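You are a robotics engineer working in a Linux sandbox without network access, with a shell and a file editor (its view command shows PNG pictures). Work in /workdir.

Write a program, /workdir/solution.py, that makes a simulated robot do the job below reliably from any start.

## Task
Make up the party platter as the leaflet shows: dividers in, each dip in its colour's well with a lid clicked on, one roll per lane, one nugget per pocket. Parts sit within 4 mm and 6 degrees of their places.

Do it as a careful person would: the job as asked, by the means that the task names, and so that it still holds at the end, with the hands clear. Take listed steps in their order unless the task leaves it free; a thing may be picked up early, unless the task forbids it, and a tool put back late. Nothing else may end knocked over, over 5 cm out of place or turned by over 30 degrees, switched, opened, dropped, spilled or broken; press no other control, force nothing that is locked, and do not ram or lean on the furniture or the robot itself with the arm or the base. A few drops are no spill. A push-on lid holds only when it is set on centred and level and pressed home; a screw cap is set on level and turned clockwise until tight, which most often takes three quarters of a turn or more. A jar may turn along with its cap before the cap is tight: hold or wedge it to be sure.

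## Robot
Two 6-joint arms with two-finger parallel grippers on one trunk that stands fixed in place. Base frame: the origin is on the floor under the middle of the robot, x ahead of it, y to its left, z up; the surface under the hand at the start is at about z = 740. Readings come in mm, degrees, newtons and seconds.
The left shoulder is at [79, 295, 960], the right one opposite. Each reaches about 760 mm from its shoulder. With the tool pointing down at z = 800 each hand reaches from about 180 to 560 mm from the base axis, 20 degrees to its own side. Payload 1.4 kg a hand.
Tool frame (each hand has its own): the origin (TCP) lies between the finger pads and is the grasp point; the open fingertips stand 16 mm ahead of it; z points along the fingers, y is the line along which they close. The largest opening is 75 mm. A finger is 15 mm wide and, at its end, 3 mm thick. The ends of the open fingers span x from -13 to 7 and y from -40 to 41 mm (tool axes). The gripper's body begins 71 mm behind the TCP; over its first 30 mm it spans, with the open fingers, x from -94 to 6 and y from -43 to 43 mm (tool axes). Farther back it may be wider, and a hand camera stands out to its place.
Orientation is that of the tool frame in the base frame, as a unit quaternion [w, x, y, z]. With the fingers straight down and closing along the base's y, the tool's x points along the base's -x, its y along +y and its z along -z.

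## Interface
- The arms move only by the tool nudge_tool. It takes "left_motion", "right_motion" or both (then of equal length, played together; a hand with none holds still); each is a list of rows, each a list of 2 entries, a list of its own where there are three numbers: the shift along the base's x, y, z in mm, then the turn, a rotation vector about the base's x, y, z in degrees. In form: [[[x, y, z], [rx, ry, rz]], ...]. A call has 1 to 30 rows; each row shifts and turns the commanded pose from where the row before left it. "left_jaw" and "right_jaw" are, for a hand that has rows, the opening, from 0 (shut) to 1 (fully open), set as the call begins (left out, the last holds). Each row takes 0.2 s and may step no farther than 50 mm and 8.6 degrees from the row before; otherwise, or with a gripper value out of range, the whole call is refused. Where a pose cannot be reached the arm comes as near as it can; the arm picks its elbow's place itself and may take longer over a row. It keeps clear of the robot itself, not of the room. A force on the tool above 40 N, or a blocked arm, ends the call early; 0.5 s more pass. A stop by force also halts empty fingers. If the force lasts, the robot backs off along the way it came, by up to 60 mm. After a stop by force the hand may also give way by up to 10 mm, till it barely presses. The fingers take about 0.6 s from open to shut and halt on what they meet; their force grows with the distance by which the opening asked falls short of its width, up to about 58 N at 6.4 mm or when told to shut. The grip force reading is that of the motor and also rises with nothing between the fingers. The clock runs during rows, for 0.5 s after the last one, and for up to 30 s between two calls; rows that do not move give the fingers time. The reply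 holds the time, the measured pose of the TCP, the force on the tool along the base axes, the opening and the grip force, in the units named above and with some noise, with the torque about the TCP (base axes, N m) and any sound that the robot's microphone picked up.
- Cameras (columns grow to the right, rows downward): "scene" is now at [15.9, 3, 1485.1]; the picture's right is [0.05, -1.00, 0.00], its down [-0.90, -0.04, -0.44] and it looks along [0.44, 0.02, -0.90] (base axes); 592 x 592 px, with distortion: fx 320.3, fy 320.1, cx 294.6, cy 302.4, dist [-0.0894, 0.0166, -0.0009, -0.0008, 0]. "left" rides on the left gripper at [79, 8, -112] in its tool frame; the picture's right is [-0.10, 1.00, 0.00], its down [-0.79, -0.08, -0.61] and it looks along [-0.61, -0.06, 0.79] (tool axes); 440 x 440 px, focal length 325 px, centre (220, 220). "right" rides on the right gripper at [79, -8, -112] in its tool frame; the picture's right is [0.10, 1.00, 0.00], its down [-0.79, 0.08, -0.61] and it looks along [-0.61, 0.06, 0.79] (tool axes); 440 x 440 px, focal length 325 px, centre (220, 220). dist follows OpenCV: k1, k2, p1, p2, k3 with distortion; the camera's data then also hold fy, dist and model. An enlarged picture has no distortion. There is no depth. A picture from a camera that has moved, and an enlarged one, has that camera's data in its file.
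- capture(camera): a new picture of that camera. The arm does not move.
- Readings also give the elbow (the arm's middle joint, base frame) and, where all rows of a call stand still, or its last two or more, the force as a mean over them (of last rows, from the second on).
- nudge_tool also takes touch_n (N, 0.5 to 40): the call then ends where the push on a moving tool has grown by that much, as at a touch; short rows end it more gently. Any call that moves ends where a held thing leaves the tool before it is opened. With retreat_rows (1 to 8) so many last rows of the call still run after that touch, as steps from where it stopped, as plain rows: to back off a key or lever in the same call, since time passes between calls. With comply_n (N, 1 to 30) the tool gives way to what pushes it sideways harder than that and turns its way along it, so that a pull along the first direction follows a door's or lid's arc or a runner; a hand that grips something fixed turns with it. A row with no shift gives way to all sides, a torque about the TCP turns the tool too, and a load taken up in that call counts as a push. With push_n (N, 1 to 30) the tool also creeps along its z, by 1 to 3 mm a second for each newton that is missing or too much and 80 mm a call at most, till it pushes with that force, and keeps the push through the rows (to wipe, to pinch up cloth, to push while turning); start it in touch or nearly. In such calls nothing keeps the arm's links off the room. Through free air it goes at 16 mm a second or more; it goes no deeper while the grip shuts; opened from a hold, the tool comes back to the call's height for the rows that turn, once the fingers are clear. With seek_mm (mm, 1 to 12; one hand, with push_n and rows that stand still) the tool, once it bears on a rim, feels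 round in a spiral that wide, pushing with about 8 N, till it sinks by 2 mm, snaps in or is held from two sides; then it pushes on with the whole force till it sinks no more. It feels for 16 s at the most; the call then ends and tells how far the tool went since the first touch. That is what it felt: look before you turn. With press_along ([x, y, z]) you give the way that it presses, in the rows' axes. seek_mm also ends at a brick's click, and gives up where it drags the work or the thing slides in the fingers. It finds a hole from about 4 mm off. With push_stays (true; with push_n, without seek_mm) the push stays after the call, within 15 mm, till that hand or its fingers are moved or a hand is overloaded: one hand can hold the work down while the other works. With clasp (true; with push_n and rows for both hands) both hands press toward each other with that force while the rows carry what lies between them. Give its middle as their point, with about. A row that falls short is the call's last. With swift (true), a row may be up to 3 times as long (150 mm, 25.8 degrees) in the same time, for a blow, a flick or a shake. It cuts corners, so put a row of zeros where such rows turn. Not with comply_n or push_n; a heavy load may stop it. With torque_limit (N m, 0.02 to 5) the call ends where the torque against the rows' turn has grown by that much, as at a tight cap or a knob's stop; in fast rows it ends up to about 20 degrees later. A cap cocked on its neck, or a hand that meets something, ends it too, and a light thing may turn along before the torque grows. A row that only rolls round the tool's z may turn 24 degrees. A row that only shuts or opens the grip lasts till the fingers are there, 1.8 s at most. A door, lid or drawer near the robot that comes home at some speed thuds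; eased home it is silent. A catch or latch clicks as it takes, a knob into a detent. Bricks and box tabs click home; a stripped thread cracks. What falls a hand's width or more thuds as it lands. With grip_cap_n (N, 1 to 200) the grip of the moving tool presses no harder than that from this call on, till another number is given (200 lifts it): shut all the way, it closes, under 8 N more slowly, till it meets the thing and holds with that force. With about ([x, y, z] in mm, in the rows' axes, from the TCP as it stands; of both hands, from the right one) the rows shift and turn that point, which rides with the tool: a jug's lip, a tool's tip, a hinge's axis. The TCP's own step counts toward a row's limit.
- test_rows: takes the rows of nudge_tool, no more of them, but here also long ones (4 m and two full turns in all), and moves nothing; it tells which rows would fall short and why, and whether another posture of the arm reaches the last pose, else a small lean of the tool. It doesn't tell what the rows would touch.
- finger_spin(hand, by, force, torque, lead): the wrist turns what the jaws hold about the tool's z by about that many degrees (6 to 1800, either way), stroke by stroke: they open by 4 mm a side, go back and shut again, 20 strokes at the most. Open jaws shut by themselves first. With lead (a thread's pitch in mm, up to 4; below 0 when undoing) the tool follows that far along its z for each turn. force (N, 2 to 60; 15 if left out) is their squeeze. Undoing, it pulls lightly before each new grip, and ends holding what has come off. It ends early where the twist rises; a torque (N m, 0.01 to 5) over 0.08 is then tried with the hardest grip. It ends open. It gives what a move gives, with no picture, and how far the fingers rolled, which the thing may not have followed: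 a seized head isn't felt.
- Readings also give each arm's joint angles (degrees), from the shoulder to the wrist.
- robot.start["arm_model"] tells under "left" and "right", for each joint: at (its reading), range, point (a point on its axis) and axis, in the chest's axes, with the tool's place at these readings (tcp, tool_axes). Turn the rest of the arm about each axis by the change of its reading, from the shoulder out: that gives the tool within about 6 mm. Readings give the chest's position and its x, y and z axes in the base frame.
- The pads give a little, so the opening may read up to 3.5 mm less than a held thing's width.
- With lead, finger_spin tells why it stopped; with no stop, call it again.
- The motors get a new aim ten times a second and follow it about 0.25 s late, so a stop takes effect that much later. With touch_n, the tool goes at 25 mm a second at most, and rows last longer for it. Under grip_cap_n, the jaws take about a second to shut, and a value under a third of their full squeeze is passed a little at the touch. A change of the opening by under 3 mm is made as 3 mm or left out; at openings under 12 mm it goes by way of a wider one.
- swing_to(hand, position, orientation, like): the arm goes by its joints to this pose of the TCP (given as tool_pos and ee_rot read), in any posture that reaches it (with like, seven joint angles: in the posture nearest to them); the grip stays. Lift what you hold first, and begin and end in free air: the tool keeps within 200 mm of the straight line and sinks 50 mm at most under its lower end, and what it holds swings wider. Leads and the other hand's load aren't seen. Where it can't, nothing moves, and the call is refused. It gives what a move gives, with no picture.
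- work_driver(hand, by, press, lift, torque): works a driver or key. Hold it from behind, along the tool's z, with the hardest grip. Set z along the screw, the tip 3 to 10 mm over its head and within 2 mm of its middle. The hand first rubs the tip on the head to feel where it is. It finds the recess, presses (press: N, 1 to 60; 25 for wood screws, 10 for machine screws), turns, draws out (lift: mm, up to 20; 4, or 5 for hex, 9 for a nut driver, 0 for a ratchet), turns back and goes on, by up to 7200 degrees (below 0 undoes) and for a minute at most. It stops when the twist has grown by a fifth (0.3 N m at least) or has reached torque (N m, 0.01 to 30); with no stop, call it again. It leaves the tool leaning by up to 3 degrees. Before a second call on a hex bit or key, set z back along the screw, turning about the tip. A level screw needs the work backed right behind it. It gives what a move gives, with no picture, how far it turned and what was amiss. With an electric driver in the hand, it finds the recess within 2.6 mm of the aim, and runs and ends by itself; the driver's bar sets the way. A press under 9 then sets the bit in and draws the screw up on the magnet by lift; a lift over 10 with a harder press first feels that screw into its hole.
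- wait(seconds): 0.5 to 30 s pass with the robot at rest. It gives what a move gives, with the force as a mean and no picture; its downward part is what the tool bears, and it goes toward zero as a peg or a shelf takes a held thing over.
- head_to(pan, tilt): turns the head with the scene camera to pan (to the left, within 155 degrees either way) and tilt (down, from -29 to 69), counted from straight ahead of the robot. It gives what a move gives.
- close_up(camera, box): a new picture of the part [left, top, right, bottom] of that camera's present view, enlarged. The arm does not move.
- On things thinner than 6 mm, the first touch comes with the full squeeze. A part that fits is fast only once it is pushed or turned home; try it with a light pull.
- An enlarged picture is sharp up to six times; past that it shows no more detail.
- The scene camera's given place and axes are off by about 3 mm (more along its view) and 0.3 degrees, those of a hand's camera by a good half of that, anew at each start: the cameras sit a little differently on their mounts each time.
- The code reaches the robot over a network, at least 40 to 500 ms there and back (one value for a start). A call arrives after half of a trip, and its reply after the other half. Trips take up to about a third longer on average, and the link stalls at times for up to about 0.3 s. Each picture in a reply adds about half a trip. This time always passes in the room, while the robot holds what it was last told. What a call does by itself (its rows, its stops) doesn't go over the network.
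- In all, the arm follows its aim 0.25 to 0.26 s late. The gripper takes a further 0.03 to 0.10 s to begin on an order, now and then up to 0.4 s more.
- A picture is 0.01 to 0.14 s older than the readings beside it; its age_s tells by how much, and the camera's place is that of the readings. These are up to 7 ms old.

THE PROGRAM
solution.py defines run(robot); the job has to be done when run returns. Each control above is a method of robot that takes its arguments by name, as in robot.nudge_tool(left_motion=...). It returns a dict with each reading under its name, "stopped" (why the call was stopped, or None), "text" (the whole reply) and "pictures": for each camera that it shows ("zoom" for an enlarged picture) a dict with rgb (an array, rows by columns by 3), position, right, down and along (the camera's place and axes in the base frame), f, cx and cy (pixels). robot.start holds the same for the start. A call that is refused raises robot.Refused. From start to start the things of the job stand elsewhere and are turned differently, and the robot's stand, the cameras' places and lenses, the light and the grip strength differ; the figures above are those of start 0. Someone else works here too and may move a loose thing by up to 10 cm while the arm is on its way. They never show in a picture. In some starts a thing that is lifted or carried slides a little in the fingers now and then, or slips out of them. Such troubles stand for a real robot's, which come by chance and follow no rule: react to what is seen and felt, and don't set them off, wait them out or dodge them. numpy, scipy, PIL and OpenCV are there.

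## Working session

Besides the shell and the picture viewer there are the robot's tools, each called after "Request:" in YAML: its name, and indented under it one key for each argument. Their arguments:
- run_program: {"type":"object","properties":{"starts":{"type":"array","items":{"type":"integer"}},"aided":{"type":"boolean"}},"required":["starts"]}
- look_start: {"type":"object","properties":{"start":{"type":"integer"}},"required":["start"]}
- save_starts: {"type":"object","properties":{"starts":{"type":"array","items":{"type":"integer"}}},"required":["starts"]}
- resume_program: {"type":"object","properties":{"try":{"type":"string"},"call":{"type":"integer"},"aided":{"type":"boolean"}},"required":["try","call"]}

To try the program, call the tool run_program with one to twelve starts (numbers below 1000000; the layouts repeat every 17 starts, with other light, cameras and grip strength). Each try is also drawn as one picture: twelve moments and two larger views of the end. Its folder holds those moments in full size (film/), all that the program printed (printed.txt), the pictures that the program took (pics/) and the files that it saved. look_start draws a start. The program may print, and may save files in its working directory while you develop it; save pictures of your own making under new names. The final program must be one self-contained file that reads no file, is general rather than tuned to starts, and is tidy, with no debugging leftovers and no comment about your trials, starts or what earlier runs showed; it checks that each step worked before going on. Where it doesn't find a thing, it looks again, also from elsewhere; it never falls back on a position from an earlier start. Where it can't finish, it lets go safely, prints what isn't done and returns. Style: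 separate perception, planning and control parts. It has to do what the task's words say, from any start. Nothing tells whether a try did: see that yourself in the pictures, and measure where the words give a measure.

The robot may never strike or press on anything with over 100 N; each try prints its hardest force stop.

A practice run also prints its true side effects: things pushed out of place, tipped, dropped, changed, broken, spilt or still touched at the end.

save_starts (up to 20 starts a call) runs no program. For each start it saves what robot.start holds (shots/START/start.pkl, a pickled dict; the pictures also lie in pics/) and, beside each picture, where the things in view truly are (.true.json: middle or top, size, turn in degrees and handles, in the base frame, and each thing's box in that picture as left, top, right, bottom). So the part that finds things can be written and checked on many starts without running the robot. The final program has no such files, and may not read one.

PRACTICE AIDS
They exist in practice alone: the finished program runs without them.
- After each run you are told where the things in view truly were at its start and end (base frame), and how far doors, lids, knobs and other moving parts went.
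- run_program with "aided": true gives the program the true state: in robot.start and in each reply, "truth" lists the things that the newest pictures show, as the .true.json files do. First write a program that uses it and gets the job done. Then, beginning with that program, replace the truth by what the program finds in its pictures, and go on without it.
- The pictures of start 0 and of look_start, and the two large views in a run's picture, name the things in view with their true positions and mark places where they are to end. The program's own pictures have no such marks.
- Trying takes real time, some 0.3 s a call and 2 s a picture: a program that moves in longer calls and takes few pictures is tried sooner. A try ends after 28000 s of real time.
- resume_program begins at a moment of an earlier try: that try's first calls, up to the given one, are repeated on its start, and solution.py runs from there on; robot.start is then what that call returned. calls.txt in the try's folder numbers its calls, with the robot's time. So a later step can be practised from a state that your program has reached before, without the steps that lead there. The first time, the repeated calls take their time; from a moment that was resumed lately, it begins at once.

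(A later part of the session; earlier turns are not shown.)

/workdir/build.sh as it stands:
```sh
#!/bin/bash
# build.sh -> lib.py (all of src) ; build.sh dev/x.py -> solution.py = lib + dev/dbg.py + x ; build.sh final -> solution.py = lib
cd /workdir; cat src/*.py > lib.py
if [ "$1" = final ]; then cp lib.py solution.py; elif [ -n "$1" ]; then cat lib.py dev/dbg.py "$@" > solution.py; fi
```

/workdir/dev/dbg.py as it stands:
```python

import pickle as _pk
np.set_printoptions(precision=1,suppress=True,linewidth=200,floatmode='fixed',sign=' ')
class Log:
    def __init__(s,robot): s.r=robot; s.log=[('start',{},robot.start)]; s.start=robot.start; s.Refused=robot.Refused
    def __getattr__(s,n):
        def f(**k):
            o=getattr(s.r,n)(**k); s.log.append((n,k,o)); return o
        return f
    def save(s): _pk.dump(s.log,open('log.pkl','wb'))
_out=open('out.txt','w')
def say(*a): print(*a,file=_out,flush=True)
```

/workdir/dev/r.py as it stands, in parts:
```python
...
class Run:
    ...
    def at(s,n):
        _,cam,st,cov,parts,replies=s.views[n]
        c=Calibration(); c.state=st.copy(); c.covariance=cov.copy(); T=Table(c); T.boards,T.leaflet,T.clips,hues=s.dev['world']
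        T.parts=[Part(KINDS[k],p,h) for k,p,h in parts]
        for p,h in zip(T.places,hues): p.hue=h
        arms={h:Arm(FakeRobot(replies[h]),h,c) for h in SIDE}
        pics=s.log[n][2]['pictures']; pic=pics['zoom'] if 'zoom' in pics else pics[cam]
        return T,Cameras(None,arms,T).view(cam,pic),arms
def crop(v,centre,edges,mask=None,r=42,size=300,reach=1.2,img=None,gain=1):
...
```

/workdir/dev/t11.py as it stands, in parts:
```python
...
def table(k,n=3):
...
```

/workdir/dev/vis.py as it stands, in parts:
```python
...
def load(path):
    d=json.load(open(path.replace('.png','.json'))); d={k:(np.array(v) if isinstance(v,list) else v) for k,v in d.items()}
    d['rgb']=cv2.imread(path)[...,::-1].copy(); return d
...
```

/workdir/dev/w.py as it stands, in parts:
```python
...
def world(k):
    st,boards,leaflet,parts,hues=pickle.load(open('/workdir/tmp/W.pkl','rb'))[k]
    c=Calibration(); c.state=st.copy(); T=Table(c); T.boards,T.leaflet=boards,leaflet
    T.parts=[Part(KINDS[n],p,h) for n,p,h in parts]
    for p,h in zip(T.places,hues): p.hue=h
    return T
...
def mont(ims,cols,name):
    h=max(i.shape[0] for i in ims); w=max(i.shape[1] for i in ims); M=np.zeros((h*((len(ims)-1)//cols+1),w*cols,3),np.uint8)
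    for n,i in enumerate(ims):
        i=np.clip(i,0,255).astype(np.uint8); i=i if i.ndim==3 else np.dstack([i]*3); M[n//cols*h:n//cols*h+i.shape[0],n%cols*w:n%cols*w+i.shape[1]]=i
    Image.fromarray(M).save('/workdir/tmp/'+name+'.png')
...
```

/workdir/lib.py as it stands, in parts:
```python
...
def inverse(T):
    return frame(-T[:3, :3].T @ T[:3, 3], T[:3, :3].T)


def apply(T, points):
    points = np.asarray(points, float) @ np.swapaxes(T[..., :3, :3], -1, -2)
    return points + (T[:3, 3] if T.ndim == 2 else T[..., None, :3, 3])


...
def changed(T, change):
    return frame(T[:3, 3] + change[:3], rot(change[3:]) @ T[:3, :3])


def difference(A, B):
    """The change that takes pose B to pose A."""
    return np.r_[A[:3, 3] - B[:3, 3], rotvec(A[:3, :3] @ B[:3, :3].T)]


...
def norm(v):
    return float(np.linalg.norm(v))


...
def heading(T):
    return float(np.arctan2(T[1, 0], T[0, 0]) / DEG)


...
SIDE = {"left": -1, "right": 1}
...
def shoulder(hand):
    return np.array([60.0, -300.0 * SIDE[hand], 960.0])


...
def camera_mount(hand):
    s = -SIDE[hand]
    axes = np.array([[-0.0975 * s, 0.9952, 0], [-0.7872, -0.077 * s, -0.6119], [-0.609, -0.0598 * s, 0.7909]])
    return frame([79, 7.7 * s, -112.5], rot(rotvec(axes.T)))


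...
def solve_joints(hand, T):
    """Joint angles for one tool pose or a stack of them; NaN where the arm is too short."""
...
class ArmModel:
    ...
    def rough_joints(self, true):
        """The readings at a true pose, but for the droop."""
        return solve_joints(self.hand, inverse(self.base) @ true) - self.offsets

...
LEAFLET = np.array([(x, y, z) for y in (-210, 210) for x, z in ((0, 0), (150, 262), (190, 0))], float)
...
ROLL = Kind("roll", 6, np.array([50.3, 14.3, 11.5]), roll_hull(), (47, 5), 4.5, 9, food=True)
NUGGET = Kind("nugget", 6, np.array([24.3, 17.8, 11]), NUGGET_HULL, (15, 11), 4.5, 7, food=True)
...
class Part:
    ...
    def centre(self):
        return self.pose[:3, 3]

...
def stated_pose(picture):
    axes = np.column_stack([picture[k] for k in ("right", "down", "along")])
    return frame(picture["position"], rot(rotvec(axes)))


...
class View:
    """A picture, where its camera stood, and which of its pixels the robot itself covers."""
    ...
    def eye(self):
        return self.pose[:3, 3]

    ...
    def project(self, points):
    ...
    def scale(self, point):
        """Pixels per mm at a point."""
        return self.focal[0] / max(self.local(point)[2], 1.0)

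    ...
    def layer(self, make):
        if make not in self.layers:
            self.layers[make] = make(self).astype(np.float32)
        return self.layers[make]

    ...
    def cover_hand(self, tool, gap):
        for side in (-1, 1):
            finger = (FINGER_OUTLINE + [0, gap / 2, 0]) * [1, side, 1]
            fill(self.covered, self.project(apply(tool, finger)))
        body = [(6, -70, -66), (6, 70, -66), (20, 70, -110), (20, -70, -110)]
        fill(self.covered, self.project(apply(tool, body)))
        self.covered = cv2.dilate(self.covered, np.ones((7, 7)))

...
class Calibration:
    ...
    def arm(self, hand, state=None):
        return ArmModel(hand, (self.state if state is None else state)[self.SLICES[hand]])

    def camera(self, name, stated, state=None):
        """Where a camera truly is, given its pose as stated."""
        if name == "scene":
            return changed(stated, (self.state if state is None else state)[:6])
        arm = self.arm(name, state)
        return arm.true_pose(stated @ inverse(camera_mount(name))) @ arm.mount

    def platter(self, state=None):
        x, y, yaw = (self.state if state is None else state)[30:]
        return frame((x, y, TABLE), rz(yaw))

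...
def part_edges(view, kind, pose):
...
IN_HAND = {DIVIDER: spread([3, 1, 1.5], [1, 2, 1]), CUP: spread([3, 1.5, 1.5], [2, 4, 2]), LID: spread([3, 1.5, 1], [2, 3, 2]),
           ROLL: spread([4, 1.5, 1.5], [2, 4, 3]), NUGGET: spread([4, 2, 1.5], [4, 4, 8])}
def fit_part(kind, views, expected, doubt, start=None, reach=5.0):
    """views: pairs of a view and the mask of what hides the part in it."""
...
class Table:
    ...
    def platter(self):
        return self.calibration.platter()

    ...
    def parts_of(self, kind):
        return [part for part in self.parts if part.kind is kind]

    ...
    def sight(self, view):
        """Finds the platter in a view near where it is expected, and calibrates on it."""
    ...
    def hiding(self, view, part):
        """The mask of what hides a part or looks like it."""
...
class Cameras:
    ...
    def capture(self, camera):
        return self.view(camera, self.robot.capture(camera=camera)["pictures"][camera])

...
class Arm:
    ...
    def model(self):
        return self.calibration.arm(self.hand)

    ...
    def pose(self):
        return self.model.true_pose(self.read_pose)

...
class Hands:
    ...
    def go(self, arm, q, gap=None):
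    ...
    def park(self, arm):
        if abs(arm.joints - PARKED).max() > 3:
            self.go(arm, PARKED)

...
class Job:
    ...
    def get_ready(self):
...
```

View /workdir/runs/015_start8/film.png

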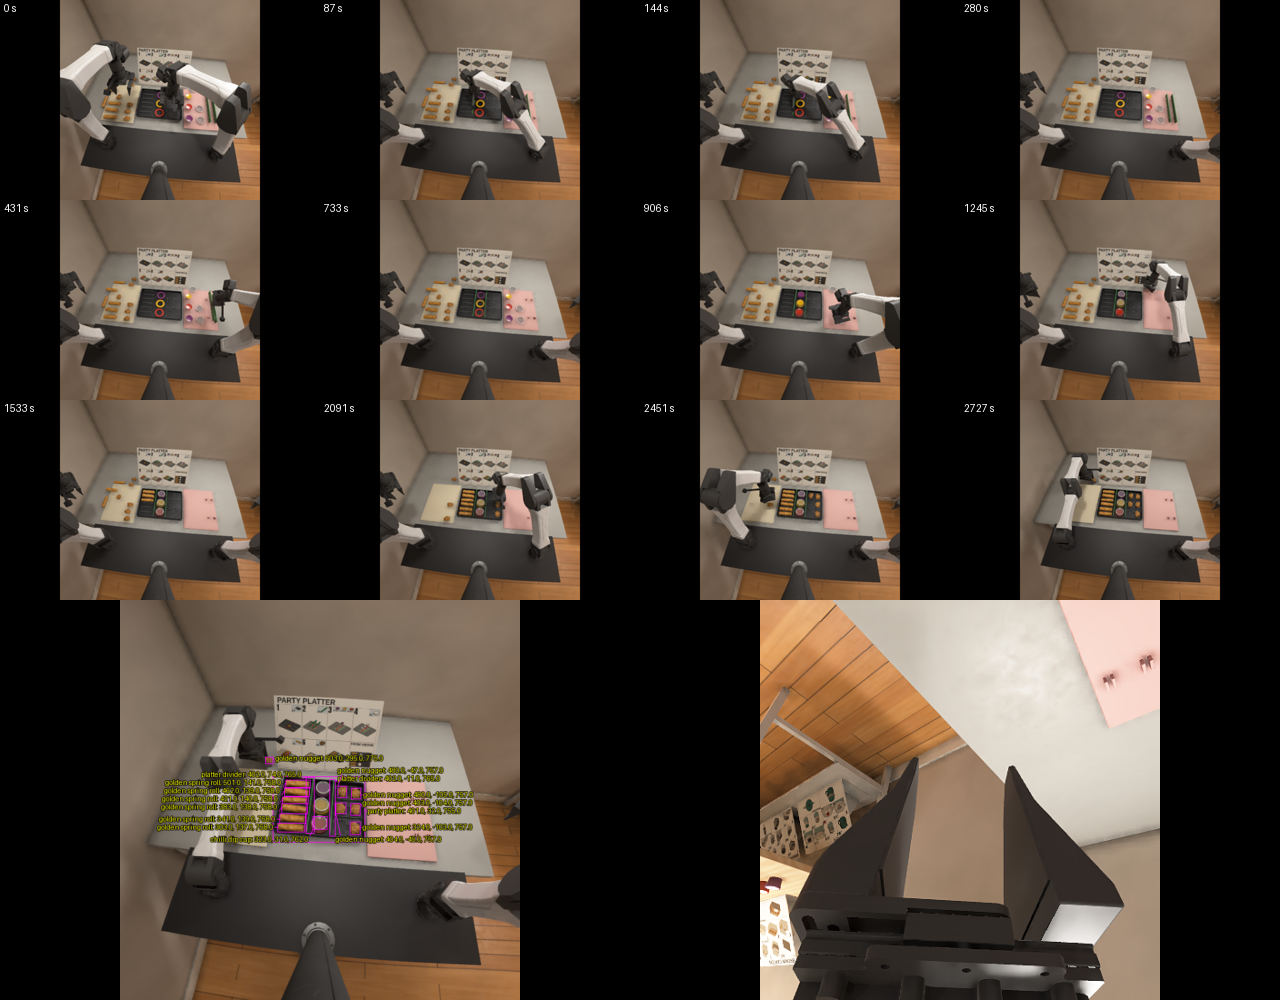

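```bash
cd /workdir && cat > dev/e20.py <<'EOF'

def run(robot):
    robot=Log(robot); job=Job(robot); job.get_ready(); arm=job.arms['left']; H=job.hands
    nug=max(job.table.parts_of(NUGGET),key=lambda p:p.centre[0])
    def series(tag,n=8):
        for k in range(n):
            v=job.cameras.capture('left'); m=(v.layer(crust)>0.5)&(v.covered==0)
            c,l,s,cen=cv2.connectedComponentsWithStats(m.astype(np.uint8)); u=v.project(nug.centre)
            ok=[i for i in range(1,c) if s[i,4]>800]; i=min(ok,key=lambda i:norm(cen[i]-u)) if ok else 0
            say(tag,k,(cen[i]-u)/v.scale(nug.centre),solve_joints('left',v.stated@inverse(camera_mount('left'))))
        for k in range(4):
            arm.reply=robot.wait(seconds=0.5); say('  wait',arm.reply['t'],arm.joints,arm.reply['left_contact_force'])
    for q in ([-1.6,70.9,26.9,68.3,98.1,79.5],[-4.2,66.8,35.4,64.9,89.9,92.1]):
        H.go(arm,np.array(q),52); say(arm.reply['t'],arm.joints,arm.reply['left_contact_force']); series('a')
        series('b',2)
        H.park(arm)
    robot.save()
EOF
./build.sh dev/e20.py
```

```text
(no output)
```

Request:
run_program:
  starts: [8]

```text
start 8: the program ran to its end; ended at 103 s after 69 calls; force stops 0; side effects: none; picture: runs/016_start8/film.png
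truly, at the start (base frame, mm): party platter middle [400.0, 34.0, 755.0], turned -90.0 degrees; platter divider middle [395.0, -343.0, 767.0], turned -90.0 degrees; platter divider middle [395.0, -389.0, 767.0], turned -90.0 degrees; golden spring roll middle [250.0, 401.0, 760.0], turned -87.0 degrees; golden spring roll middle [308.0, 407.0, 760.0], turned -92.0 degrees; golden spring roll middle [366.0, 401.0, 760.0], turned -89.0 degrees; golden spring roll middle [375.0, 492.0, 753.0], turned 0.0 degrees; golden spring roll middle [493.0, 469.0, 760.0], turned 85.0 degrees; golden nugget middle [250.0, 270.0, 759.0], turned -85.0 degrees; golden nugget middle [308.0, 278.0, 759.0], turned -96.0 degrees; golden nugget middle [366.0, 270.0, 759.0], turned 92.0 degrees; golden nugget middle [429.0, 381.0, 759.0], turned 159.0 degrees; golden nugget middle [633.0, 299.0, 751.0], turned -97.0 degrees; golden nugget middle [562.0, 306.0, 759.0], turned 83.0 degrees; chilli dip cup middle [385.0, -189.0, 764.0], turned -90.0 degrees; mustard dip cup middle [480.0, -189.0, 764.0], turned -90.0 degrees
truly, at the end (base frame, mm): party platter middle [400.0, 34.0, 755.0], turned -90.0 degrees; platter divider middle [395.0, -343.0, 767.0], turned -90.0 degrees; platter divider middle [395.0, -389.0, 767.0], turned -90.0 degrees; golden spring roll middle [250.0, 401.0, 760.0], turned -87.0 degrees; golden spring roll middle [308.0, 407.0, 760.0], turned -92.0 degrees; golden spring roll middle [366.0, 401.0, 760.0], turned -89.0 degrees; golden spring roll middle [375.0, 492.0, 753.0], turned 0.0 degrees; golden spring roll middle [493.0, 469.0, 760.0], turned 85.0 degrees; golden spring roll middle [582.0, 425.0, 753.0], turned -90.0 degrees; golden nugget middle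 [250.0, 270.0, 759.0], turned -85.0 degrees; golden nugget middle [308.0, 278.0, 759.0], turned -96.0 degrees; golden nugget middle [366.0, 270.0, 759.0], turned 92.0 degrees; golden nugget middle [429.0, 381.0, 759.0], turned 159.0 degrees; golden nugget middle [633.0, 299.0, 751.0], turned -97.0 degrees; golden nugget middle [562.0, 306.0, 759.0], turned 83.0 degrees; chilli dip cup middle [385.0, -189.0, 764.0], turned -90.0 degrees
```

```bash
cd /workdir && cat runs/016_start8/out.txt
```

```text
68.2 [-1.4 69.5 28.6 66.8 98.3 79.7] [-10.8, 0.3, 0.1]
a 0 [-23.1  15.2] [-1.4 68.5 30.3 65.9 98.3 79.7]
a 1 [-19.0  12.3] [-1.4 68.5 31.0 65.9 98.2 79.7]
a 2 [-17.0   9.6] [-1.4 68.7 31.0 66.2 98.3 79.7]
a 3 [-14.9   8.0] [-1.4 68.7 31.0 66.2 98.3 79.7]
a 4 [-11.1   5.1] [-1.4 68.6 31.0 66.1 98.2 79.7]
a 5 [-8.2  3.0] [-1.4 68.6 31.0 66.1 98.2 79.7]
a 6 [-7.3  3.1] [-1.4 68.6 30.6 66.2 98.3 79.7]
a 7 [-6.6  2.7] [-1.4 68.6 30.5 66.1 98.3 79.7]
  wait 70.2 [-1.4 69.0 29.8 66.5 98.3 79.6] [-10.0, 0.4, -1.1]
  wait 71.2 [-1.4 68.6 30.7 65.9 98.2 79.6] [-10.9, -1.2, -1.3]
  wait 72.3 [-1.4 68.7 30.5 66.0 98.2 79.6] [-10.5, -0.1, -1.5]
  wait 73.3 [-1.4 68.7 30.5 66.0 98.2 79.6] [-10.1, 0.0, -1.1]
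b 0 [-6.6  2.7] [-1.4 68.6 30.5 66.1 98.3 79.7]
b 1 [-6.6  2.7] [-1.4 68.6 30.5 66.1 98.3 79.7]
  wait 74.6 [-1.4 68.7 30.3 66.1 98.2 79.6] [-9.1, 1.0, -0.6]
  wait 75.7 [-1.4 68.7 30.3 66.1 98.2 79.6] [-8.9, -0.6, -0.5]
  wait 76.7 [-1.4 68.8 30.1 66.2 98.2 79.7] [-8.1, -0.2, -0.3]
  wait 77.8 [-1.4 68.8 30.1 66.2 98.2 79.7] [-8.6, -0.1, -0.3]
88.2 [-4.1 66.1 37.3 63.3 89.9 92.0] [-6.0, -0.5, 0.1]
a 0 [-5.6 -1.4] [-4.1 65.8 38.0 63.1 89.9 92.0]
a 1 [-3.7 -2.0] [-4.0 65.7 37.7 63.2 89.9 92.0]
a 2 [-3.4 -2.1] [-4.0 65.7 37.7 63.2 89.9 92.0]
a 3 [-3.4 -2.1] [-4.0 65.7 37.7 63.2 89.9 92.0]
a 4 [-3.4 -2.1] [-4.0 65.7 37.7 63.2 89.9 92.0]
a 5 [-3.4 -2.2] [-4.0 65.7 37.7 63.2 89.9 92.0]
a 6 [-3.5 -2.2] [-4.0 65.8 37.6 63.2 89.9 92.0]
a 7 [-3.4 -2.1] [-4.0 65.8 37.6 63.2 89.9 92.0]
  wait 90.3 [-4.1 65.8 37.6 63.0 89.8 92.0] [-9.8, -0.5, -1.5]
  wait 91.4 [-4.1 65.8 37.6 63.0 89.8 92.0] [-9.8, 0.1, -2.2]
  wait 92.4 [-4.1 65.9 37.5 63.1 89.8 92.0] [-9.7, -1.1, -1.9]
  wait 93.5 [-4.1 65.9 37.3 63.2 89.8 92.0] [-9.3, -0.5, -1.8]
b 0 [-3.4 -2.0] [-4.0 65.7 37.6 63.2 89.9 92.0]
b 1 [-3.4 -2.0] [-4.0 65.7 37.6 63.2 89.9 92.0]
  wait 94.8 [-4.1 66.0 37.2 63.2 89.8 92.0] [-9.4, -1.0, -0.9]
  wait 95.8 [-4.1 66.0 37.2 63.3 89.8 92.0] [-9.3, -0.8, -2.1]
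  wait 96.9 [-4.0 65.8 37.5 63.1 89.9 92.0] [-8.1, -1.6, -1.2]
  wait 97.9 [-4.0 65.8 37.4 63.1 89.9 92.0] [-9.0, -0.2, -0.6]
```

```bash
cd /workdir && cat > dev/a4.py <<'EOF'
from w import *
log=pickle.load(open('/workdir/runs/016_start8/log.pkl','rb'))
idx=[n for n,(c,k,o) in enumerate(log) if c=='capture' and k['camera']=='left'][-20:]
print(idx)
print(np.array(log[idx[0]-1][1]['left_motion']).reshape(-1,6)[-8:]); print(log[idx[0]-1][2]['text'][-400:])
P=[log[n][2]['pictures']['left'] for n in idx]
g=[cv2.cvtColor(p['rgb'],cv2.COLOR_RGB2GRAY) for p in P]
print([p['age_s'] for p in P])
for p in P[:10]: print(p['position'],p['along'])
mont([P[0]['rgb']*1.6,P[3]['rgb']*1.6,P[7]['rgb']*1.6,P[10]['rgb']*1.6,P[11]['rgb']*1.6,P[17]['rgb']*1.6],3,'a')
EOF
python3 dev/a4.py; sed -n 28,50p runs/016_start8/calls.txt | cut -c1-150
```

```text
[31, 32, 33, 34, 35, 36, 37, 38, 43, 44, 51, 52, 53, 54, 55, 56, 57, 58, 63, 64]
[[ 15.7 -12.3 -12.9  -0.6  -0.3   1.6]
 [ 14.8 -13.2 -13.5  -0.6  -0.3   1.6]
 [ 13.7 -14.0 -14.1  -0.5  -0.3   1.6]
 [ 12.6 -14.7 -14.7  -0.5  -0.3   1.6]
 [ 11.4 -15.4 -15.2  -0.5  -0.3   1.6]
 [ 10.2 -16.0 -15.6  -0.5  -0.3   1.6]
 [  8.8 -16.4 -16.1  -0.5  -0.3   1.6]
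 [  7.5 -16.8 -16.4  -0.5  -0.3   1.6]]
contact_force: [0.8, 0.9, 0.6]
right_ft_torque: [-0.01, 0.01, 0.0]
right_finger_gap: 75.0
right_finger_force: 0.0
right_joint angles: [-42.5, -8.3, 0.0, 96.9, 72.0, 90.1, -0.6]
right_elbow: [47.0, -288.0, 1221.0]
left joints allow a turn about the tool's z of: [0.0, -30.0]
chest position: [0.1, -0.1, 960.0]
chest axes: [[1.0, 0.0, 0.0], [0.0, 1.0, 0.0], [0.0, 0.0, 1.0]]
head pan, tilt: [5.4, 61.5]
[0.044, 0.03, 0.04, 0.049, 0.025, 0.035, 0.045, 0.031, 0.054, 0.03, 0.044, 0.05, 0.026, 0.045, 0.042, 0.051, 0.037, 0.047, 0.041, 0.05]
[ 589.2  202.0  931.3] [ 0.3  0.7 -0.6]
[ 587.4  202.2  928.5] [ 0.3  0.7 -0.6]
[ 586.7  201.9  926.7] [ 0.3  0.7 -0.6]
[ 586.7  201.9  926.8] [ 0.3  0.7 -0.6]
[ 586.8  202.2  927.5] [ 0.3  0.7 -0.6]
[ 586.8  202.2  927.4] [ 0.3  0.7 -0.6]
[ 587.6  202.1  929.0] [ 0.3  0.7 -0.6]
[ 587.8  202.1  929.3] [ 0.3  0.7 -0.6]
[ 587.9  202.0  929.5] [ 0.3  0.7 -0.6]
[ 587.9  202.0  929.5] [ 0.3  0.7 -0.6]
28 58.8 s close_up
29 59.0 s close_up
30 68.2 s nudge_tool
31 68.3 s capture
32 68.4 s capture
33 68.5 s capture
34 68.6 s capture
35 68.7 s capture
36 68.8 s capture
37 68.9 s capture
38 69.1 s capture
39 70.2 s wait
40 71.2 s wait
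41 72.3 s wait
42 73.3 s wait
43 73.4 s capture
44 73.5 s capture
45 74.6 s wait
46 75.7 s wait
47 76.7 s wait
48 77.8 s wait
49 83.0 s nudge_tool
50 88.2 s nudge_tool
```

View /workdir/tmp/a.png

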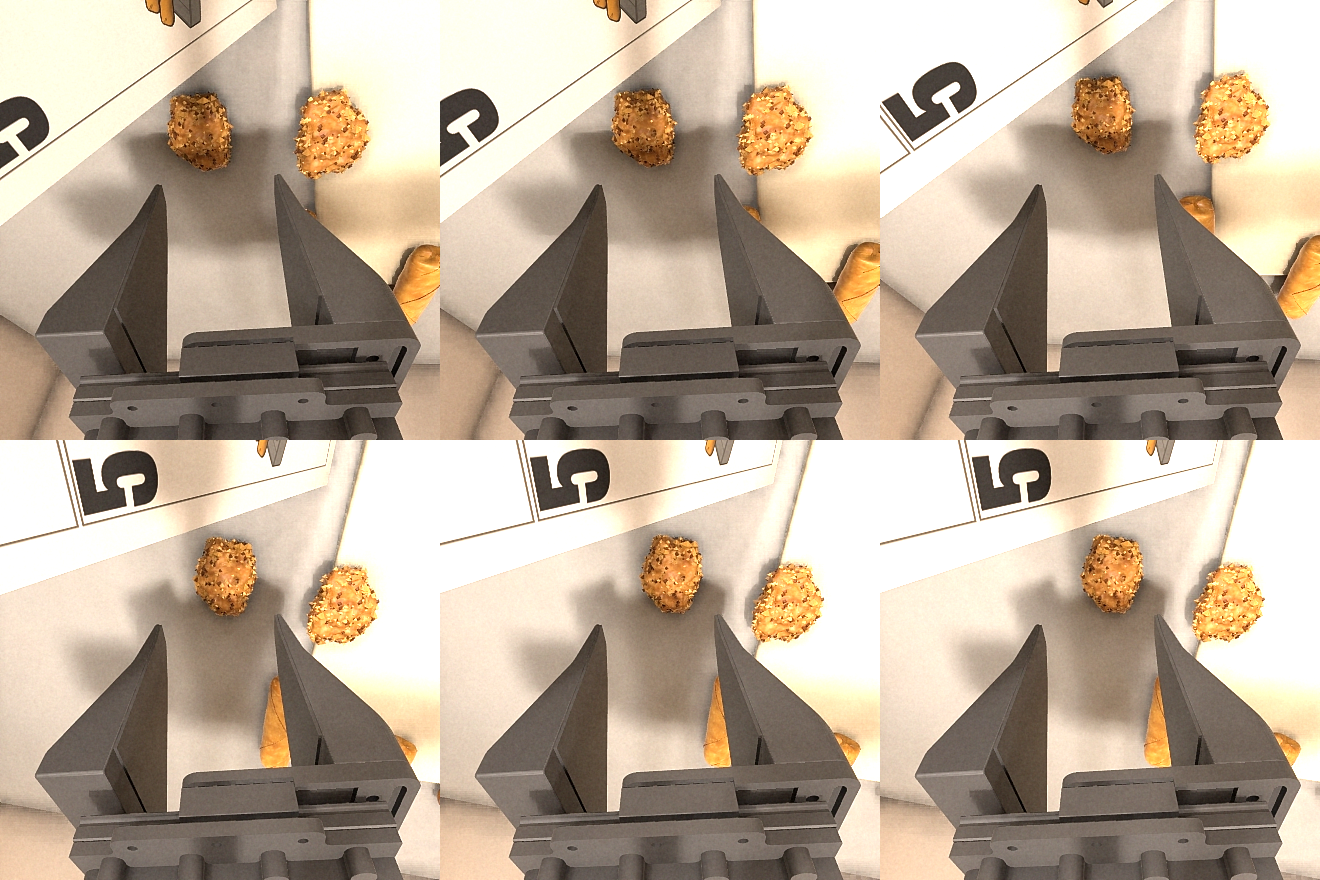

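```bash
cd /workdir && cat > dev/a5.py <<'EOF'
from r import *
from scipy.optimize import least_squares
log=pickle.load(open('/workdir/runs/016_start8/log.pkl','rb'))
T,_,_=Run('015').at(1713); cal=T.calibration
def view(n): p=log[n][2]['pictures']['left']; v=View(p,cal.camera('left',stated_pose(p)),'left'); v.cover_hand(v.pose@inverse(cal.arm('left').mount),52); return v
for ref,others in ((44,range(31,39)),(64,range(51,55))):
  A=view(ref); g=cv2.cvtColor(A.rgb.astype(np.uint8),cv2.COLOR_RGB2GRAY)
  pts=cv2.goodFeaturesToTrack(g,300,0.02,5,mask=(cv2.dilate(A.covered,np.ones((25,25)))==0).astype(np.uint8))
  rays=np.c_[(pts[:,0]+.5-A.centre)/A.focal,np.ones(len(pts))]@A.pose[:3,:3].T
  L=apply(T.leaflet,LEAFLET); n=np.cross(L[1]-L[0],L[3]-L[0]); tl=((L[0]-A.eye)@n)/(rays@n); tt=(760-A.eye[2])/rays[:,2]
  P=A.eye+rays*tl[:,None]; onl=(tl>0)&(P[:,1]<246)&(P[:,2]>740); X=A.eye+rays*np.where(onl,tl,tt)[:,None]
  m=cal.arm('left'); q0=solve_joints('left',A.stated@inverse(camera_mount('left')))
  for k in others:
    B=view(k); g2=cv2.cvtColor(B.rgb.astype(np.uint8),cv2.COLOR_RGB2GRAY)
    p2,ok,err=cv2.calcOpticalFlowPyrLK(g,g2,pts,None,winSize=(21,21),maxLevel=4); ok=(ok[:,0]==1)&(err[:,0]<12)
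    qr=solve_joints('left',B.stated@inverse(camera_mount('left')))
    def res(d): B.pose=changed(A.pose,d); return (B.project(X[ok])-p2[ok,0]-.5).ravel()
    s=least_squares(res,np.zeros(6),loss='cauchy',f_scale=.5); tool=changed(A.pose,s.x)@inverse(m.mount)
    print(k,ok.sum(),onl[ok].sum(),np.median(abs(s.fun)).round(2),'true tool change',difference(tool,A.pose@inverse(m.mount)),'true dq',m.rough_joints(tool)-m.rough_joints(A.pose@inverse(m.mount)),'read dq',qr-q0)
EOF
python3 dev/a5.py
```

```text
31 20 2 0.07 true tool change [ -8.6   0.0 -14.9   0.2   2.5   0.7] true dq [ 0.1  0.7  1.7  0.2  0.3  0.7] read dq [ 0.0 -0.1 -0.3 -0.2  0.1  0.0]
32 59 3 0.23 true tool change [ -9.3  -0.3 -13.2   0.1   2.3   0.1] true dq [ 0.1 -0.1  2.9 -0.5  0.1  0.1] read dq [-0.0 -0.1  0.5 -0.2 -0.0 -0.0]
33 118 3 0.18 true tool change [ -8.9   0.4 -12.8  -0.7   2.5   0.2] true dq [-0.2  0.8  1.1  0.7 -0.6  0.0] read dq [ 0.0  0.1  0.4  0.1  0.0  0.0]
34 99 6 0.16 true tool change [ -7.7  -0.2 -10.6   0.0   1.9   0.1] true dq [ 0.0 -0.1  2.3 -0.3  0.1  0.1] read dq [ 0.0  0.1  0.4  0.1  0.0  0.0]
35 159 13 0.12 true tool change [-4.6 -0.0 -6.6  0.0  1.2  0.1] true dq [ 0.0  0.2  1.0  0.1  0.1  0.1] read dq [-0.0 -0.0  0.5  0.0 -0.0 -0.0]
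36 192 19 0.08 true tool change [-2.7  0.0 -3.8  0.0  0.7  0.0] true dq [ 0.0 -0.0  0.8 -0.1  0.0  0.0] read dq [-0.0  0.0  0.5  0.0 -0.0 -0.0]
37 193 20 0.06 true tool change [-0.9  0.2 -1.4  0.0  0.3  0.0] true dq [-0.0  0.2 -0.1  0.2  0.0  0.0] read dq [-0.0  0.0  0.1  0.0 -0.0 -0.0]
38 197 24 0.04 true tool change [-0.2  0.1 -0.2 -0.0  0.0  0.0] true dq [-0.0 -0.0  0.1 -0.0 -0.0 -0.0] read dq [-0.0  0.0 -0.0  0.0 -0.0 -0.0]
51 161 17 0.07 true tool change [-3.2 -0.2 -4.1 -0.0  0.6  0.0] true dq [-0.0 -0.4  1.6 -0.6  0.0  0.0] read dq [-0.0  0.1  0.4 -0.1  0.0  0.0]
52 113 24 0.06 true tool change [-0.6  0.0 -0.7 -0.0  0.1  0.0] true dq [-0.0 -0.0  0.2 -0.0  0.0  0.0] read dq [-0.0 -0.0  0.1 -0.0  0.0  0.0]
53 72 21 0.08 true tool change [-0.3  0.1 -0.5 -0.0  0.1 -0.0] true dq [-0.0  0.1 -0.2  0.1 -0.0 -0.1] read dq [-0.0 -0.0  0.1 -0.0  0.0  0.0]
54 138 34 0.05 true tool change [-0.3  0.1 -0.4 -0.0  0.1 -0.0] true dq [-0.0  0.0  0.1  0.0 -0.0 -0.0] read dq [-0.0 -0.0  0.1 -0.0 -0.0 -0.0]
```

```bash
cd /workdir && cat > dev/a6.py <<'EOF'
from w import *
for k in range(17):
    T=world(k); far=sorted([(round(min(norm((p.centre-shoulder(h))[:2]) for h in SIDE)),p.kind.name,p.centre.round().tolist(),round(heading(p.pose))) for p in T.parts])[::-1][:2]
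    near=sorted([(round(p.centre[0]),p.kind.name,round(p.centre[1]),round(heading(p.pose))) for p in T.parts])[:2]
    print(k,T.platter[:2,3],round(heading(T.platter)),far,near)
EOF
python3 dev/a6.py; cat dev/p1.py
```

```text
0 [349.0 -16.2] 0 [(567, 'nugget', [623.0, 237.0, 751.0], -133), (475, 'lid', [535.0, -317.0, 749.0], 0)] [(178, 'roll', 400, 89), (215, 'nugget', 281, -2)]
1 [408.3 -14.1] 0 [(695, 'nugget', [751.0, 225.0, 751.0], 58), (547, 'roll', [592.0, 429.0, 758.0], 0)] [(287, 'nugget', 237, -84), (293, 'roll', 419, 89)]
2 [ 351.3   32.8] 0 [(569, 'nugget', [629.0, 310.0, 751.0], 84), (466, 'roll', [495.0, 468.0, 759.0], 93)] [(197, 'dip', -185, 0), (201, 'roll', 400, 93)]
3 [401.0 -72.0] -1 [(567, 'nugget', [616.0, 188.0, 751.0], 11), (428, 'nugget', [477.0, 203.0, 759.0], 156)] [(194, 'roll', 306, 93), (196, 'nugget', 174, -85)]
4 [ 317.0   20.8] 2 [(500, 'roll', [528.0, 475.0, 756.0], 142), (464, 'lid', [524.0, -276.0, 749.0], 0)] [(196, 'lid', -324, 0), (232, 'dip', -224, 0)]
5 [ 341.8   48.6] 1 [(502, 'nugget', [561.0, 336.0, 751.0], 158), (500, 'roll', [527.0, 479.0, 751.0], 118)] [(178, 'roll', 469, 108), (191, 'nugget', 288, -82)]
6 [ 346.5   45.3] -3 [(572, 'nugget', [631.0, 260.0, 751.0], -89), (475, 'roll', [507.0, 460.0, 757.0], 150)] [(181, 'nugget', 270, 168), (183, 'roll', 421, 95)]
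7 [463.4 -53.5] -1 [(565, 'roll', [624.0, 332.0, 757.0], 151), (561, 'dip', [616.0, -378.0, 765.0], -1)] [(291, 'roll', 338, 92), (292, 'nugget', 208, -86)]
8 [ 400.2   33.2] 0 [(573, 'nugget', [633.0, 297.0, 751.0], -97), (535, 'roll', [581.0, 423.0, 751.0], 88)] [(249, 'roll', 399, 93), (250, 'nugget', 269, -85)]
9 [400.6 -15.7] 0 [(709, 'nugget', [767.0, 246.0, 751.0], 137), (508, 'nugget', [565.0, 243.0, 758.0], -163)] [(237, 'nugget', 309, 138), (252, 'lid', -361, 0)]
10 [ 449.3   34.0] 0 [(582, 'roll', [612.0, 486.0, 758.0], 61), (478, 'roll', [528.0, 400.0, 759.0], 91)] [(285, 'dip', -190, 0), (285, 'nugget', 273, -74)]
11 [385.0  -7.4] 1 [(641, 'nugget', [701.0, 308.0, 751.0], -3), (521, 'dip', [580.0, -344.0, 760.0], -1)] [(225, 'nugget', 299, 108), (227, 'nugget', 218, -81)]
12 [440.4 -23.0] 1 [(596, 'nugget', [653.0, 241.0, 751.0], -154), (482, 'lid', [540.0, -343.0, 752.0], 0)] [(226, 'roll', 397, 98), (233, 'nugget', 222, -86)]
13 [ 417.9   21.5] 1 [(540, 'nugget', [599.0, 341.0, 751.0], 117), (539, 'roll', [567.0, 484.0, 751.0], 105)] [(217, 'nugget', 320, 100), (224, 'roll', 448, 97)]
14 [ 352.2  107.8] 5 [(532, 'nugget', [579.0, 419.0, 751.0], 123), (488, 'dip', [536.0, -193.0, 761.0], 0)] [(193, 'roll', 491, 94), (239, 'dip', -138, 0)]
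15 [449.0 -67.1] 0 [(624, 'nugget', [681.0, 247.0, 751.0], -32), (527, 'roll', [587.0, 304.0, 759.0], 87)] [(289, 'lid', -392, 0), (295, 'nugget', 155, -97)]
16 [ 375.6   30.6] 2 [(447, 'nugget', [505.0, 341.0, 759.0], 121), (436, 'dip', [496.0, -302.0, 765.0], 0)] [(174, 'roll', 452, 89), (184, 'nugget', 325, 95)]
import sys; sys.path[:0]=['dev']
from w import *
def desc(m):
    R=m.grip[:3,:3]; lean=np.degrees(np.arcsin(R[2,1])); tilt=np.degrees(np.arctan2(-R[2,0],-R[2,2])); yaw=np.degrees(np.arctan2(-R[0,1],R[1,1]))
    return '%s %s(%d,%d)->(%d,%d)%s c%.1f y%d t%d l%d a%d g%d/%d/%d'%(m.hand[0],m.part.kind.name,*m.part.centre[:2],*m.goal[:2,3],'' if m.place else '*',m.cost,round(yaw),round(tilt),round(lean),m.grip[0,3]*(m.part.kind in(ROLL,DIVIDER)),m.width,m.pick_gap,m.release_gap)
if __name__=='__main__':
  for k in map(int,sys.argv[1:]):
    T=world(k); T.clips=[p.pose for p in T.parts_of(DIVIDER)]; print('== layout',k)
    t=time.time(); n=0
    for kind,_ in LEAFLET_STEPS:
        for it in range(14):
            todo=[pl for pl in T.places_of(kind) if not T.occupant(pl)]
            if not todo: break
            m=Planner(T).next_move(todo)
            if not m: print('   NONE',kind.name,[T.goal(pl)[:2,3] for pl in todo],[p.centre[:2] for p in T.parts_of(kind) if not T.settled(p)]); break
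            if m.cost>2.5 or not m.place: print('  ',desc(m))
            m.part.pose=m.goal; n+=1
    print('   %d moves %.0fs'%(n,time.time()-t))
```

```bash
cd /workdir && ls shots | head -30; python3 -c "
import json,glob
f=sorted(glob.glob('shots/8/**/*.true.json',recursive=True))[0]; print(f); j=json.load(open(f)); 
for t in (j if isinstance(j,list) else j.get('things',j)): print(t)
" | cut -c1-300 | head -30; ls dev; ls runs
```

```text
0
1
10
11
12
13
14
15
16
2
3
4
5
6
7
8
9
shots/8/pics/000_left.true.json
{'name': 'party platter', 'centre': [400.0, 34.0, 755.0], 'size': [340.0, 250.0, 30.0], 'yaw': -90.0, 'tilt': 0, 'foot_top_z': [740.0, 770.0], 'box': [0, 39, 201, 258]}
{'name': 'platter divider', 'centre': [395.0, -343.0, 767.0], 'size': [4.0, 240.0, 38.0], 'yaw': -90.0, 'tilt': 0, 'foot_top_z': [748.0, 786.0]}
{'name': 'platter divider', 'centre': [395.0, -389.0, 767.0], 'size': [4.0, 240.0, 38.0], 'yaw': -90.0, 'tilt': 0, 'foot_top_z': [748.0, 786.0]}
{'name': 'golden spring roll', 'centre': [250.0, 401.0, 760.0], 'size': [101.0, 29.0, 23.0], 'yaw': -87.0, 'tilt': 0, 'foot_top_z': [748.0, 771.0], 'box': [323, 0, 428, 15]}
{'name': 'golden spring roll', 'centre': [308.0, 407.0, 760.0], 'size': [101.0, 29.0, 23.0], 'yaw': -92.0, 'tilt': 0, 'foot_top_z': [748.0, 771.0], 'box': [323, 40, 428, 76]}
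{'name': 'golden spring roll', 'centre': [366.0, 401.0, 760.0], 'size': [101.0, 29.0, 23.0], 'yaw': -89.0, 'tilt': 0, 'foot_top_z': [748.0, 771.0], 'box': [313, 98, 408, 132]}
{'name': 'golden spring roll', 'centre': [375.0, 492.0, 753.0], 'size': [101.0, 29.0, 23.0], 'yaw': 0.0, 'tilt': 24, 'foot_top_z': [736.0, 770.0], 'box': [412, 66, 440, 157]}
{'name': 'golden spring roll', 'centre': [493.0, 469.0, 760.0], 'size': [101.0, 29.0, 23.0], 'yaw': 85.0, 'tilt': 2, 'foot_top_z': [747.0, 772.0], 'box': [355, 194, 436, 216]}
{'name': 'golden nugget', 'centre': [250.0, 270.0, 759.0], 'size': [49.0, 36.0, 22.0], 'yaw': -85.0, 'tilt': 0, 'foot_top_z': [748.0, 770.0], 'box': [210, 0, 265, 28]}
{'name': 'golden nugget', 'centre': [308.0, 278.0, 759.0], 'size': [49.0, 36.0, 22.0], 'yaw': -96.0, 'tilt': 0, 'foot_top_z': [748.0, 770.0], 'box': [224, 49, 273, 90]}
{'name': 'golden nugget', 'centre': [366.0, 270.0, 759.0], 'size': [49.0, 36.0, 22.0], 'yaw': 92.0, 'tilt': 0, 'foot_top_z': [748.0, 770.0], 'box': [221, 108, 267, 142]}
{'name': 'golden nugget', 'centre': [429.0, 381.0, 759.0], 'size': [49.0, 36.0, 22.0], 'yaw': 159.0, 'tilt': 0, 'foot_top_z': [748.0, 770.0], 'box': [319, 146, 355, 185]}
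{'name': 'golden nugget', 'centre': [633.0, 299.0, 751.0], 'size': [49.0, 36.0, 22.0], 'yaw': -97.0, 'tilt': 0, 'foot_top_z': [740.0, 762.0], 'box': [252, 272, 282, 293]}
{'name': 'golden nugget', 'centre': [562.0, 306.0, 759.0], 'size': [49.0, 36.0, 22.0], 'yaw': 83.0, 'tilt': 0, 'foot_top_z': [748.0, 770.0], 'box': [256, 241, 290, 265]}
{'name': 'chilli dip cup', 'centre': [385.0, -189.0, 764.0], 'size': [51.0, 51.0, 32.0], 'yaw': -90.0, 'tilt': 0, 'foot_top_z': [748.0, 780.0]}
{'name': 'mustard dip cup', 'centre': [480.0, -189.0, 764.0], 'size': [51.0, 51.0, 32.0], 'yaw': -90.0, 'tilt': 0, 'foot_top_z': [748.0, 780.0]}
a1.py
a2.py
a3.py
a4.py
a5.py
a6.py
a7.py
a8.py
data.py
dbg.py
ds.py
e1.py
e2.py
e20.py
e3.py
e4.py
kin.py
mk.py
mont.py
p1.py
p2.py
r.py
t1.py
t10.py
t11.py
t2.py
t3.py
t4.py
t5.py
t6.py
t7.py
t8.py
t9.py
trace.py
trk.py
v1.py
v2.py
vis.py
w.py
x0.py
x1.py
x2.py
x3.py
002_start0
003_start0
004_start0
005_start0
006_start2
006_start4
007_start1
007_start10
007_start11
007_start12
007_start13
007_start14
007_start3
007_start5
007_start6
007_start7
007_start8
007_start9
008_start15
008_start16
008_start17
009_start17
010_start17
011_start12
012_start6
013_start6
014_start7
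015_start8
016_start8
```

```bash
cd /workdir && grep -n "roll" runs/015_start8/out.txt | head -5; awk '/MOVE . roll/{f=1} /MOVE . nugget/{c++} f&&c<4' runs/015_start8/out.txt | cut -c1-150 | head -130
```

```text
201:#925 t1377 MOVE l roll(364,398)->(499,139) c0.5 y180 t0 l0 a0 g28/43/33
205:  held #942 [-1.2 -2.6 -0.2  0.1 -2.0  0.6] ('roll', 30, 52) platter (38, 46) gap 22.4
208:#952 t1419 MOVE l roll(307,406)->(459,139) c0.6 y0 t0 l0 a0 g28/43/33
212:  held #967 [ 0.7  0.1 -0.1  0.2  2.1 -3.3] ('roll', 38, 52) platter (48, 51) gap 22.8
215:#977 t1462 MOVE l roll(250,401)->(420,139) c0.7 y180 t0 l0 a0 g28/43/33
#925 t1377 MOVE l roll(364,398)->(499,139) c0.5 y180 t0 l0 a0 g28/43/33
  seen [-0.2  3.5 -0.6  2.3 -1.0  0.3] (119, 122)
  down #938 8 miss [ 0.1 -0.4  0.7  0.1  0.0  0.1] lag [-1.0  0.1 -1.4]
  shut 22.4 7.2
  held #942 [-1.2 -2.6 -0.2  0.1 -2.0  0.6] ('roll', 30, 52) platter (38, 46) gap 22.4
  down #949 7 miss [-0.4  0.7  0.7  0.1  0.2 -0.0] lag [ 0.1  1.1 -3.2]
  put #952 (106, 123) [ 0.8  0.2  0.6] [ 1.0  0.9]
#952 t1419 MOVE l roll(307,406)->(459,139) c0.6 y0 t0 l0 a0 g28/43/33
  seen [-0.5  0.2  0.0 -2.5  0.6 -0.1] (110, 121)
  down #963 8 miss [ 0.1 -0.1 -0.7  0.1 -0.1  0.2] lag [-1.0 -1.3 -1.1]
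  shut 22.8 6.3
  held #967 [ 0.7  0.1 -0.1  0.2  2.1 -3.3] ('roll', 38, 52) platter (48, 51) gap 22.8
  down #974 7 miss [ 0.8 -0.7  2.5 -0.1 -0.4  0.0] lag [-2.6 -0.1 -3.2]
  put #977 (105, 121) [ 0.6  0.9  1.1] [ 1.5  2.8]
#977 t1462 MOVE l roll(250,401)->(420,139) c0.7 y180 t0 l0 a0 g28/43/33
  seen [-0.9  0.1  0.1  3.4  0.1 -0.7] (120, 121)
  down #988 8 miss [ 1.1  0.5  0.4 -0.1 -0.1 -0.2] lag [-1.5 -1.9 -0.3]
  shut 24.7 3.3
  held #992 [-1.2 -1.9  1.9  0.6 -8.7  1.5] ('roll', 46, 55) platter (57, 63) gap 24.8
  down #999 7 miss [ 0.0  0.1  1.6  0.1  0.2  0.2] lag [ 1.7 -1.8 -2.0]
  put #1002 (96, 124) [ 2.3  1.7  0.2] [ 2.8  2.7]
#1002 t1504 MOVE l roll(423,140)->(420,139) c3.4 y0 t0 l-6 a14 g28/37/33
  seen [-1.3  0.3  0.8  0.0  0.1 -0.4] (118, 127)
  down #1012 7 miss [ 0.2  0.1 -0.4 -0.1  0.1  0.2] lag [-1.1  0.6 -1.0]
  shut 18.7 17.4
#1014 SETBACK the fingers missed the roll (118, 127)
#1019 survey [2, 3, 3, 6, 6]
#1019 t1533 MOVE l roll(492,466)->(381,139) c1.1 y0 t0 l0 a0 g28/43/33
  seen [ 2.7  2.3 -2.1 -0.6  1.5  0.3] (120, 122)
  down #1029 8 miss [ 0.1 -0.1  1.6 -0.1  0.0 -0.1] lag [-0.6 -0.9 -1.8]
  shut 21.8 6.6
  held #1033 [-2.2  0.3  0.1  0.1 -1.1 -5.1] ('roll', 39, 46) platter (59, 60) gap 21.8
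  down #1040 7 miss [ 2.0 -0.4  1.7 -0.1 -0.4  0.0] lag [-1.1 -1.5 -0.8]
  put #1043 (118, 122) [ 1.9 -0.2 -0.0] [ 1.9  3.3]
#1043 t1569 MOVE l roll(582,422)->(341,139) c2.4 y180 t-10 l0 a-2 g28/43/37
  seen [ 2.5  2.9 -0.4  0.7 -0.9 -0.4] (121, 125)
  down #1054 7 miss [ 0.9  0.8  3.9 -0.1 -0.2  0.0] lag [-0.0  1.1  1.0]
  shut 19.7 6.3
#1056 SETBACK the fingers missed the roll (121, 125)
#1061 survey [2, 3, 3, 6, 6]
#1061 t1600 MOVE l roll(374,488)->(341,139) c2.7 y0 t10 l-6 a-2 g28/43/33
  seen [ 1.6  0.9 -0.2  0.6  0.1 -2.3] (111, 120)
  down #1071 7 miss [ 2.5  0.8  0.3  0.1 -0.1  0.2] lag [-1.9 -2.9 -3.0]
  shut 21.8 6.0
  held #1075 [ 1.5 -1.9  0.4 -0.2 -1.5 -1.3] ('roll', 29, 57) platter (62, 69) gap 21.8
  down #1082 7 miss [-0.2 -0.4 -0.0  0.0 -0.0 -0.1] lag [-0.8  0.9 -1.3]
  put #1085 (113, 121) [-0.4  0.7  1.3] [ 1.5  1.1]
#1085 t1636 MOVE l roll(580,422)->(302,139) c3.4 y180 t0 l0 a0 g28/43/33
  seen [ 4.5  4.1 -0.5  1.9 -0.2  2.0] (116, 124)
  down #1094 7 miss [ 0.6  0.2  1.3 -0.4 -0.4 -0.0] lag [-1.4  1.7 -3.3]
  shut 21.8 5.3
  held #1098 [-2.0 -0.3  2.4  1.0 -5.8 -0.7] ('roll', 37, 61) platter (38, 47) gap 21.8
  down #1110 12 miss [ 1.9 -1.9  1.0 -0.2 -0.4 -0.0] lag [-1.7  0.9 -2.6]
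  put #1113 (96, 123) [-0.1 -1.0  0.0] [ 1.0  1.2]
#1113 t1680 MOVE l nugget(429,380)->(478,-102) c2.7 y180 t30 l0 a0 g35/51/45
  seen [-1.4 -0.3 -0.0  0.0 -0.6 -1.2] (63, 65)
  down #1122 7 miss [ 0.8  0.9  0.4  0.1 -0.2  0.2] lag [-0.8 -2.7 -3.2]
  shut 33.7 8.6
  held #1126 [ 2.5  1.2 -0.3  0.9 -0.4  1.2] ('nugget', 22, 25) platter (50, 62) gap 33.7
  down #1142 16 miss [-0.1 -0.4 -0.9  0.1  0.1  0.0] lag [-0.4 -0.3 -2.0]
  put #1145 (56, 66) [ 1.3  0.7  1.1] [ 1.8  5.7]
#1145 t1273 MOVE r nugget(479,-102)->(478,-103) c1.7 y180 t0 l0 a0 g35/45/45
  seen [ 0.0 -1.9 -0.4  1.0  1.1 -5.8] (48, 69)
  down #1156 7 miss [-1.8  0.6 -0.8 -0.3 -0.0  0.2] lag [ 2.8  2.1 -4.1]
  shut 33.8 8.4
  held #1160 [ 0.3  2.3  0.2  1.1  1.2 -1.7] ('nugget', 43, 48) platter (64, 67) gap 33.8
  down #1171 11 miss [-0.0  0.0  0.6 -0.1  0.1 -0.2] lag [ 3.8  2.1 -4.1]
  put #1174 (53, 69) [ 0.6  0.2  0.8] [ 1.1  3.6]
#1174 t1737 MOVE l nugget(561,305)->(400,-103) c1.7 y0 t10 l0 a0 g35/51/45
  seen [ 1.0  0.4 -0.6  2.2  4.1  1.1] (63, 67)
  down #1185 8 miss [ 0.1 -1.3  0.2 -0.0  0.1 -0.1] lag [-1.0 -0.7 -3.1]
  shut 34.2 7.7
  sight #1189 left False (44, 85) [ 0.0  0.0  0.0]
  sight #1190 scene False (34, 62) [ 0.0  0.0  0.0]
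#1190 SETBACK the platter is not where it was (63, 67)
  held #1192 [ 0.4  0.3  0.6  0.7  0.0  0.8] ('nugget', 36, 42) platter (34, 62) gap 34.2
  down #1198 6 miss [ 0.6 -0.4 -0.1 -0.2 -0.2  0.2] lag [-2.1 -1.1 -3.3]
#1204 survey [2, 3, 3, 6, 6]
```

```bash
cd /workdir && cat > dev/a1.py <<'EOF'
from r import *
R=Run('015'); ims=[]
for n in (942,967,992,1033,1098,1126,1648,1702,1754):
    T,v,arms=R.at(n); T.sight(v); a=arms[v.camera]; p=min(T.parts,key=lambda p:norm(p.centre-a.pose[:3,3]))
    tool=v.pose@inverse(a.model.mount); p.pose=tool@inverse(a.pose)@p.pose
    axes=np.kron(np.eye(2),tool[:3,:3]); mask=T.hiding(v,p)
    f=fit_part(p.kind,[(v,mask)],p.pose,axes@IN_HAND[p.kind]@axes.T,reach=7); print(n,f.matched,f.visible,(inverse(tool)@p.pose)[:3,3],(inverse(tool)@f.pose)[:3,3],a.gap)
    ims+=[crop(v,f.pose[:3,3],part_edges(v,p.kind,f.pose),mask,r=55 if p.kind is ROLL else 40,gain=1.5,size=400)]
mont(ims,3,'a')
EOF
python3 dev/a1.py
```

```text
942 30 52 [ 0.1 -0.1 10.9] [-0.9 -1.9 11.2] 22.4
967 37 51 [ 0.2  0.0  9.0] [ 0.9 -0.4  9.8] 22.8
992 46 55 [  0.8   0.1  10.5] [-0.2 -1.2 12.5] 24.8
1033 39 46 [  0.4   0.2  10.5] [-0.8 -0.4 10.6] 21.8
1098 41 61 [-0.5  0.0 13.5] [-2.9  0.1 15.8] 21.8
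1126 22 25 [-1.3 -0.1  9.5] [ 0.5 -0.2  9.5] 33.7
1648 41 48 [ 0.3 -0.0 11.9] [ 4.0 -0.1 10.7] 34.2
1702 38 38 [-0.8 -0.0 11.5] [ 0.8 -0.0 11.5] 34.5
1754 34 36 [-0.6 -0.0 11.1] [  1.0   0.5  10.8] 33.8
```

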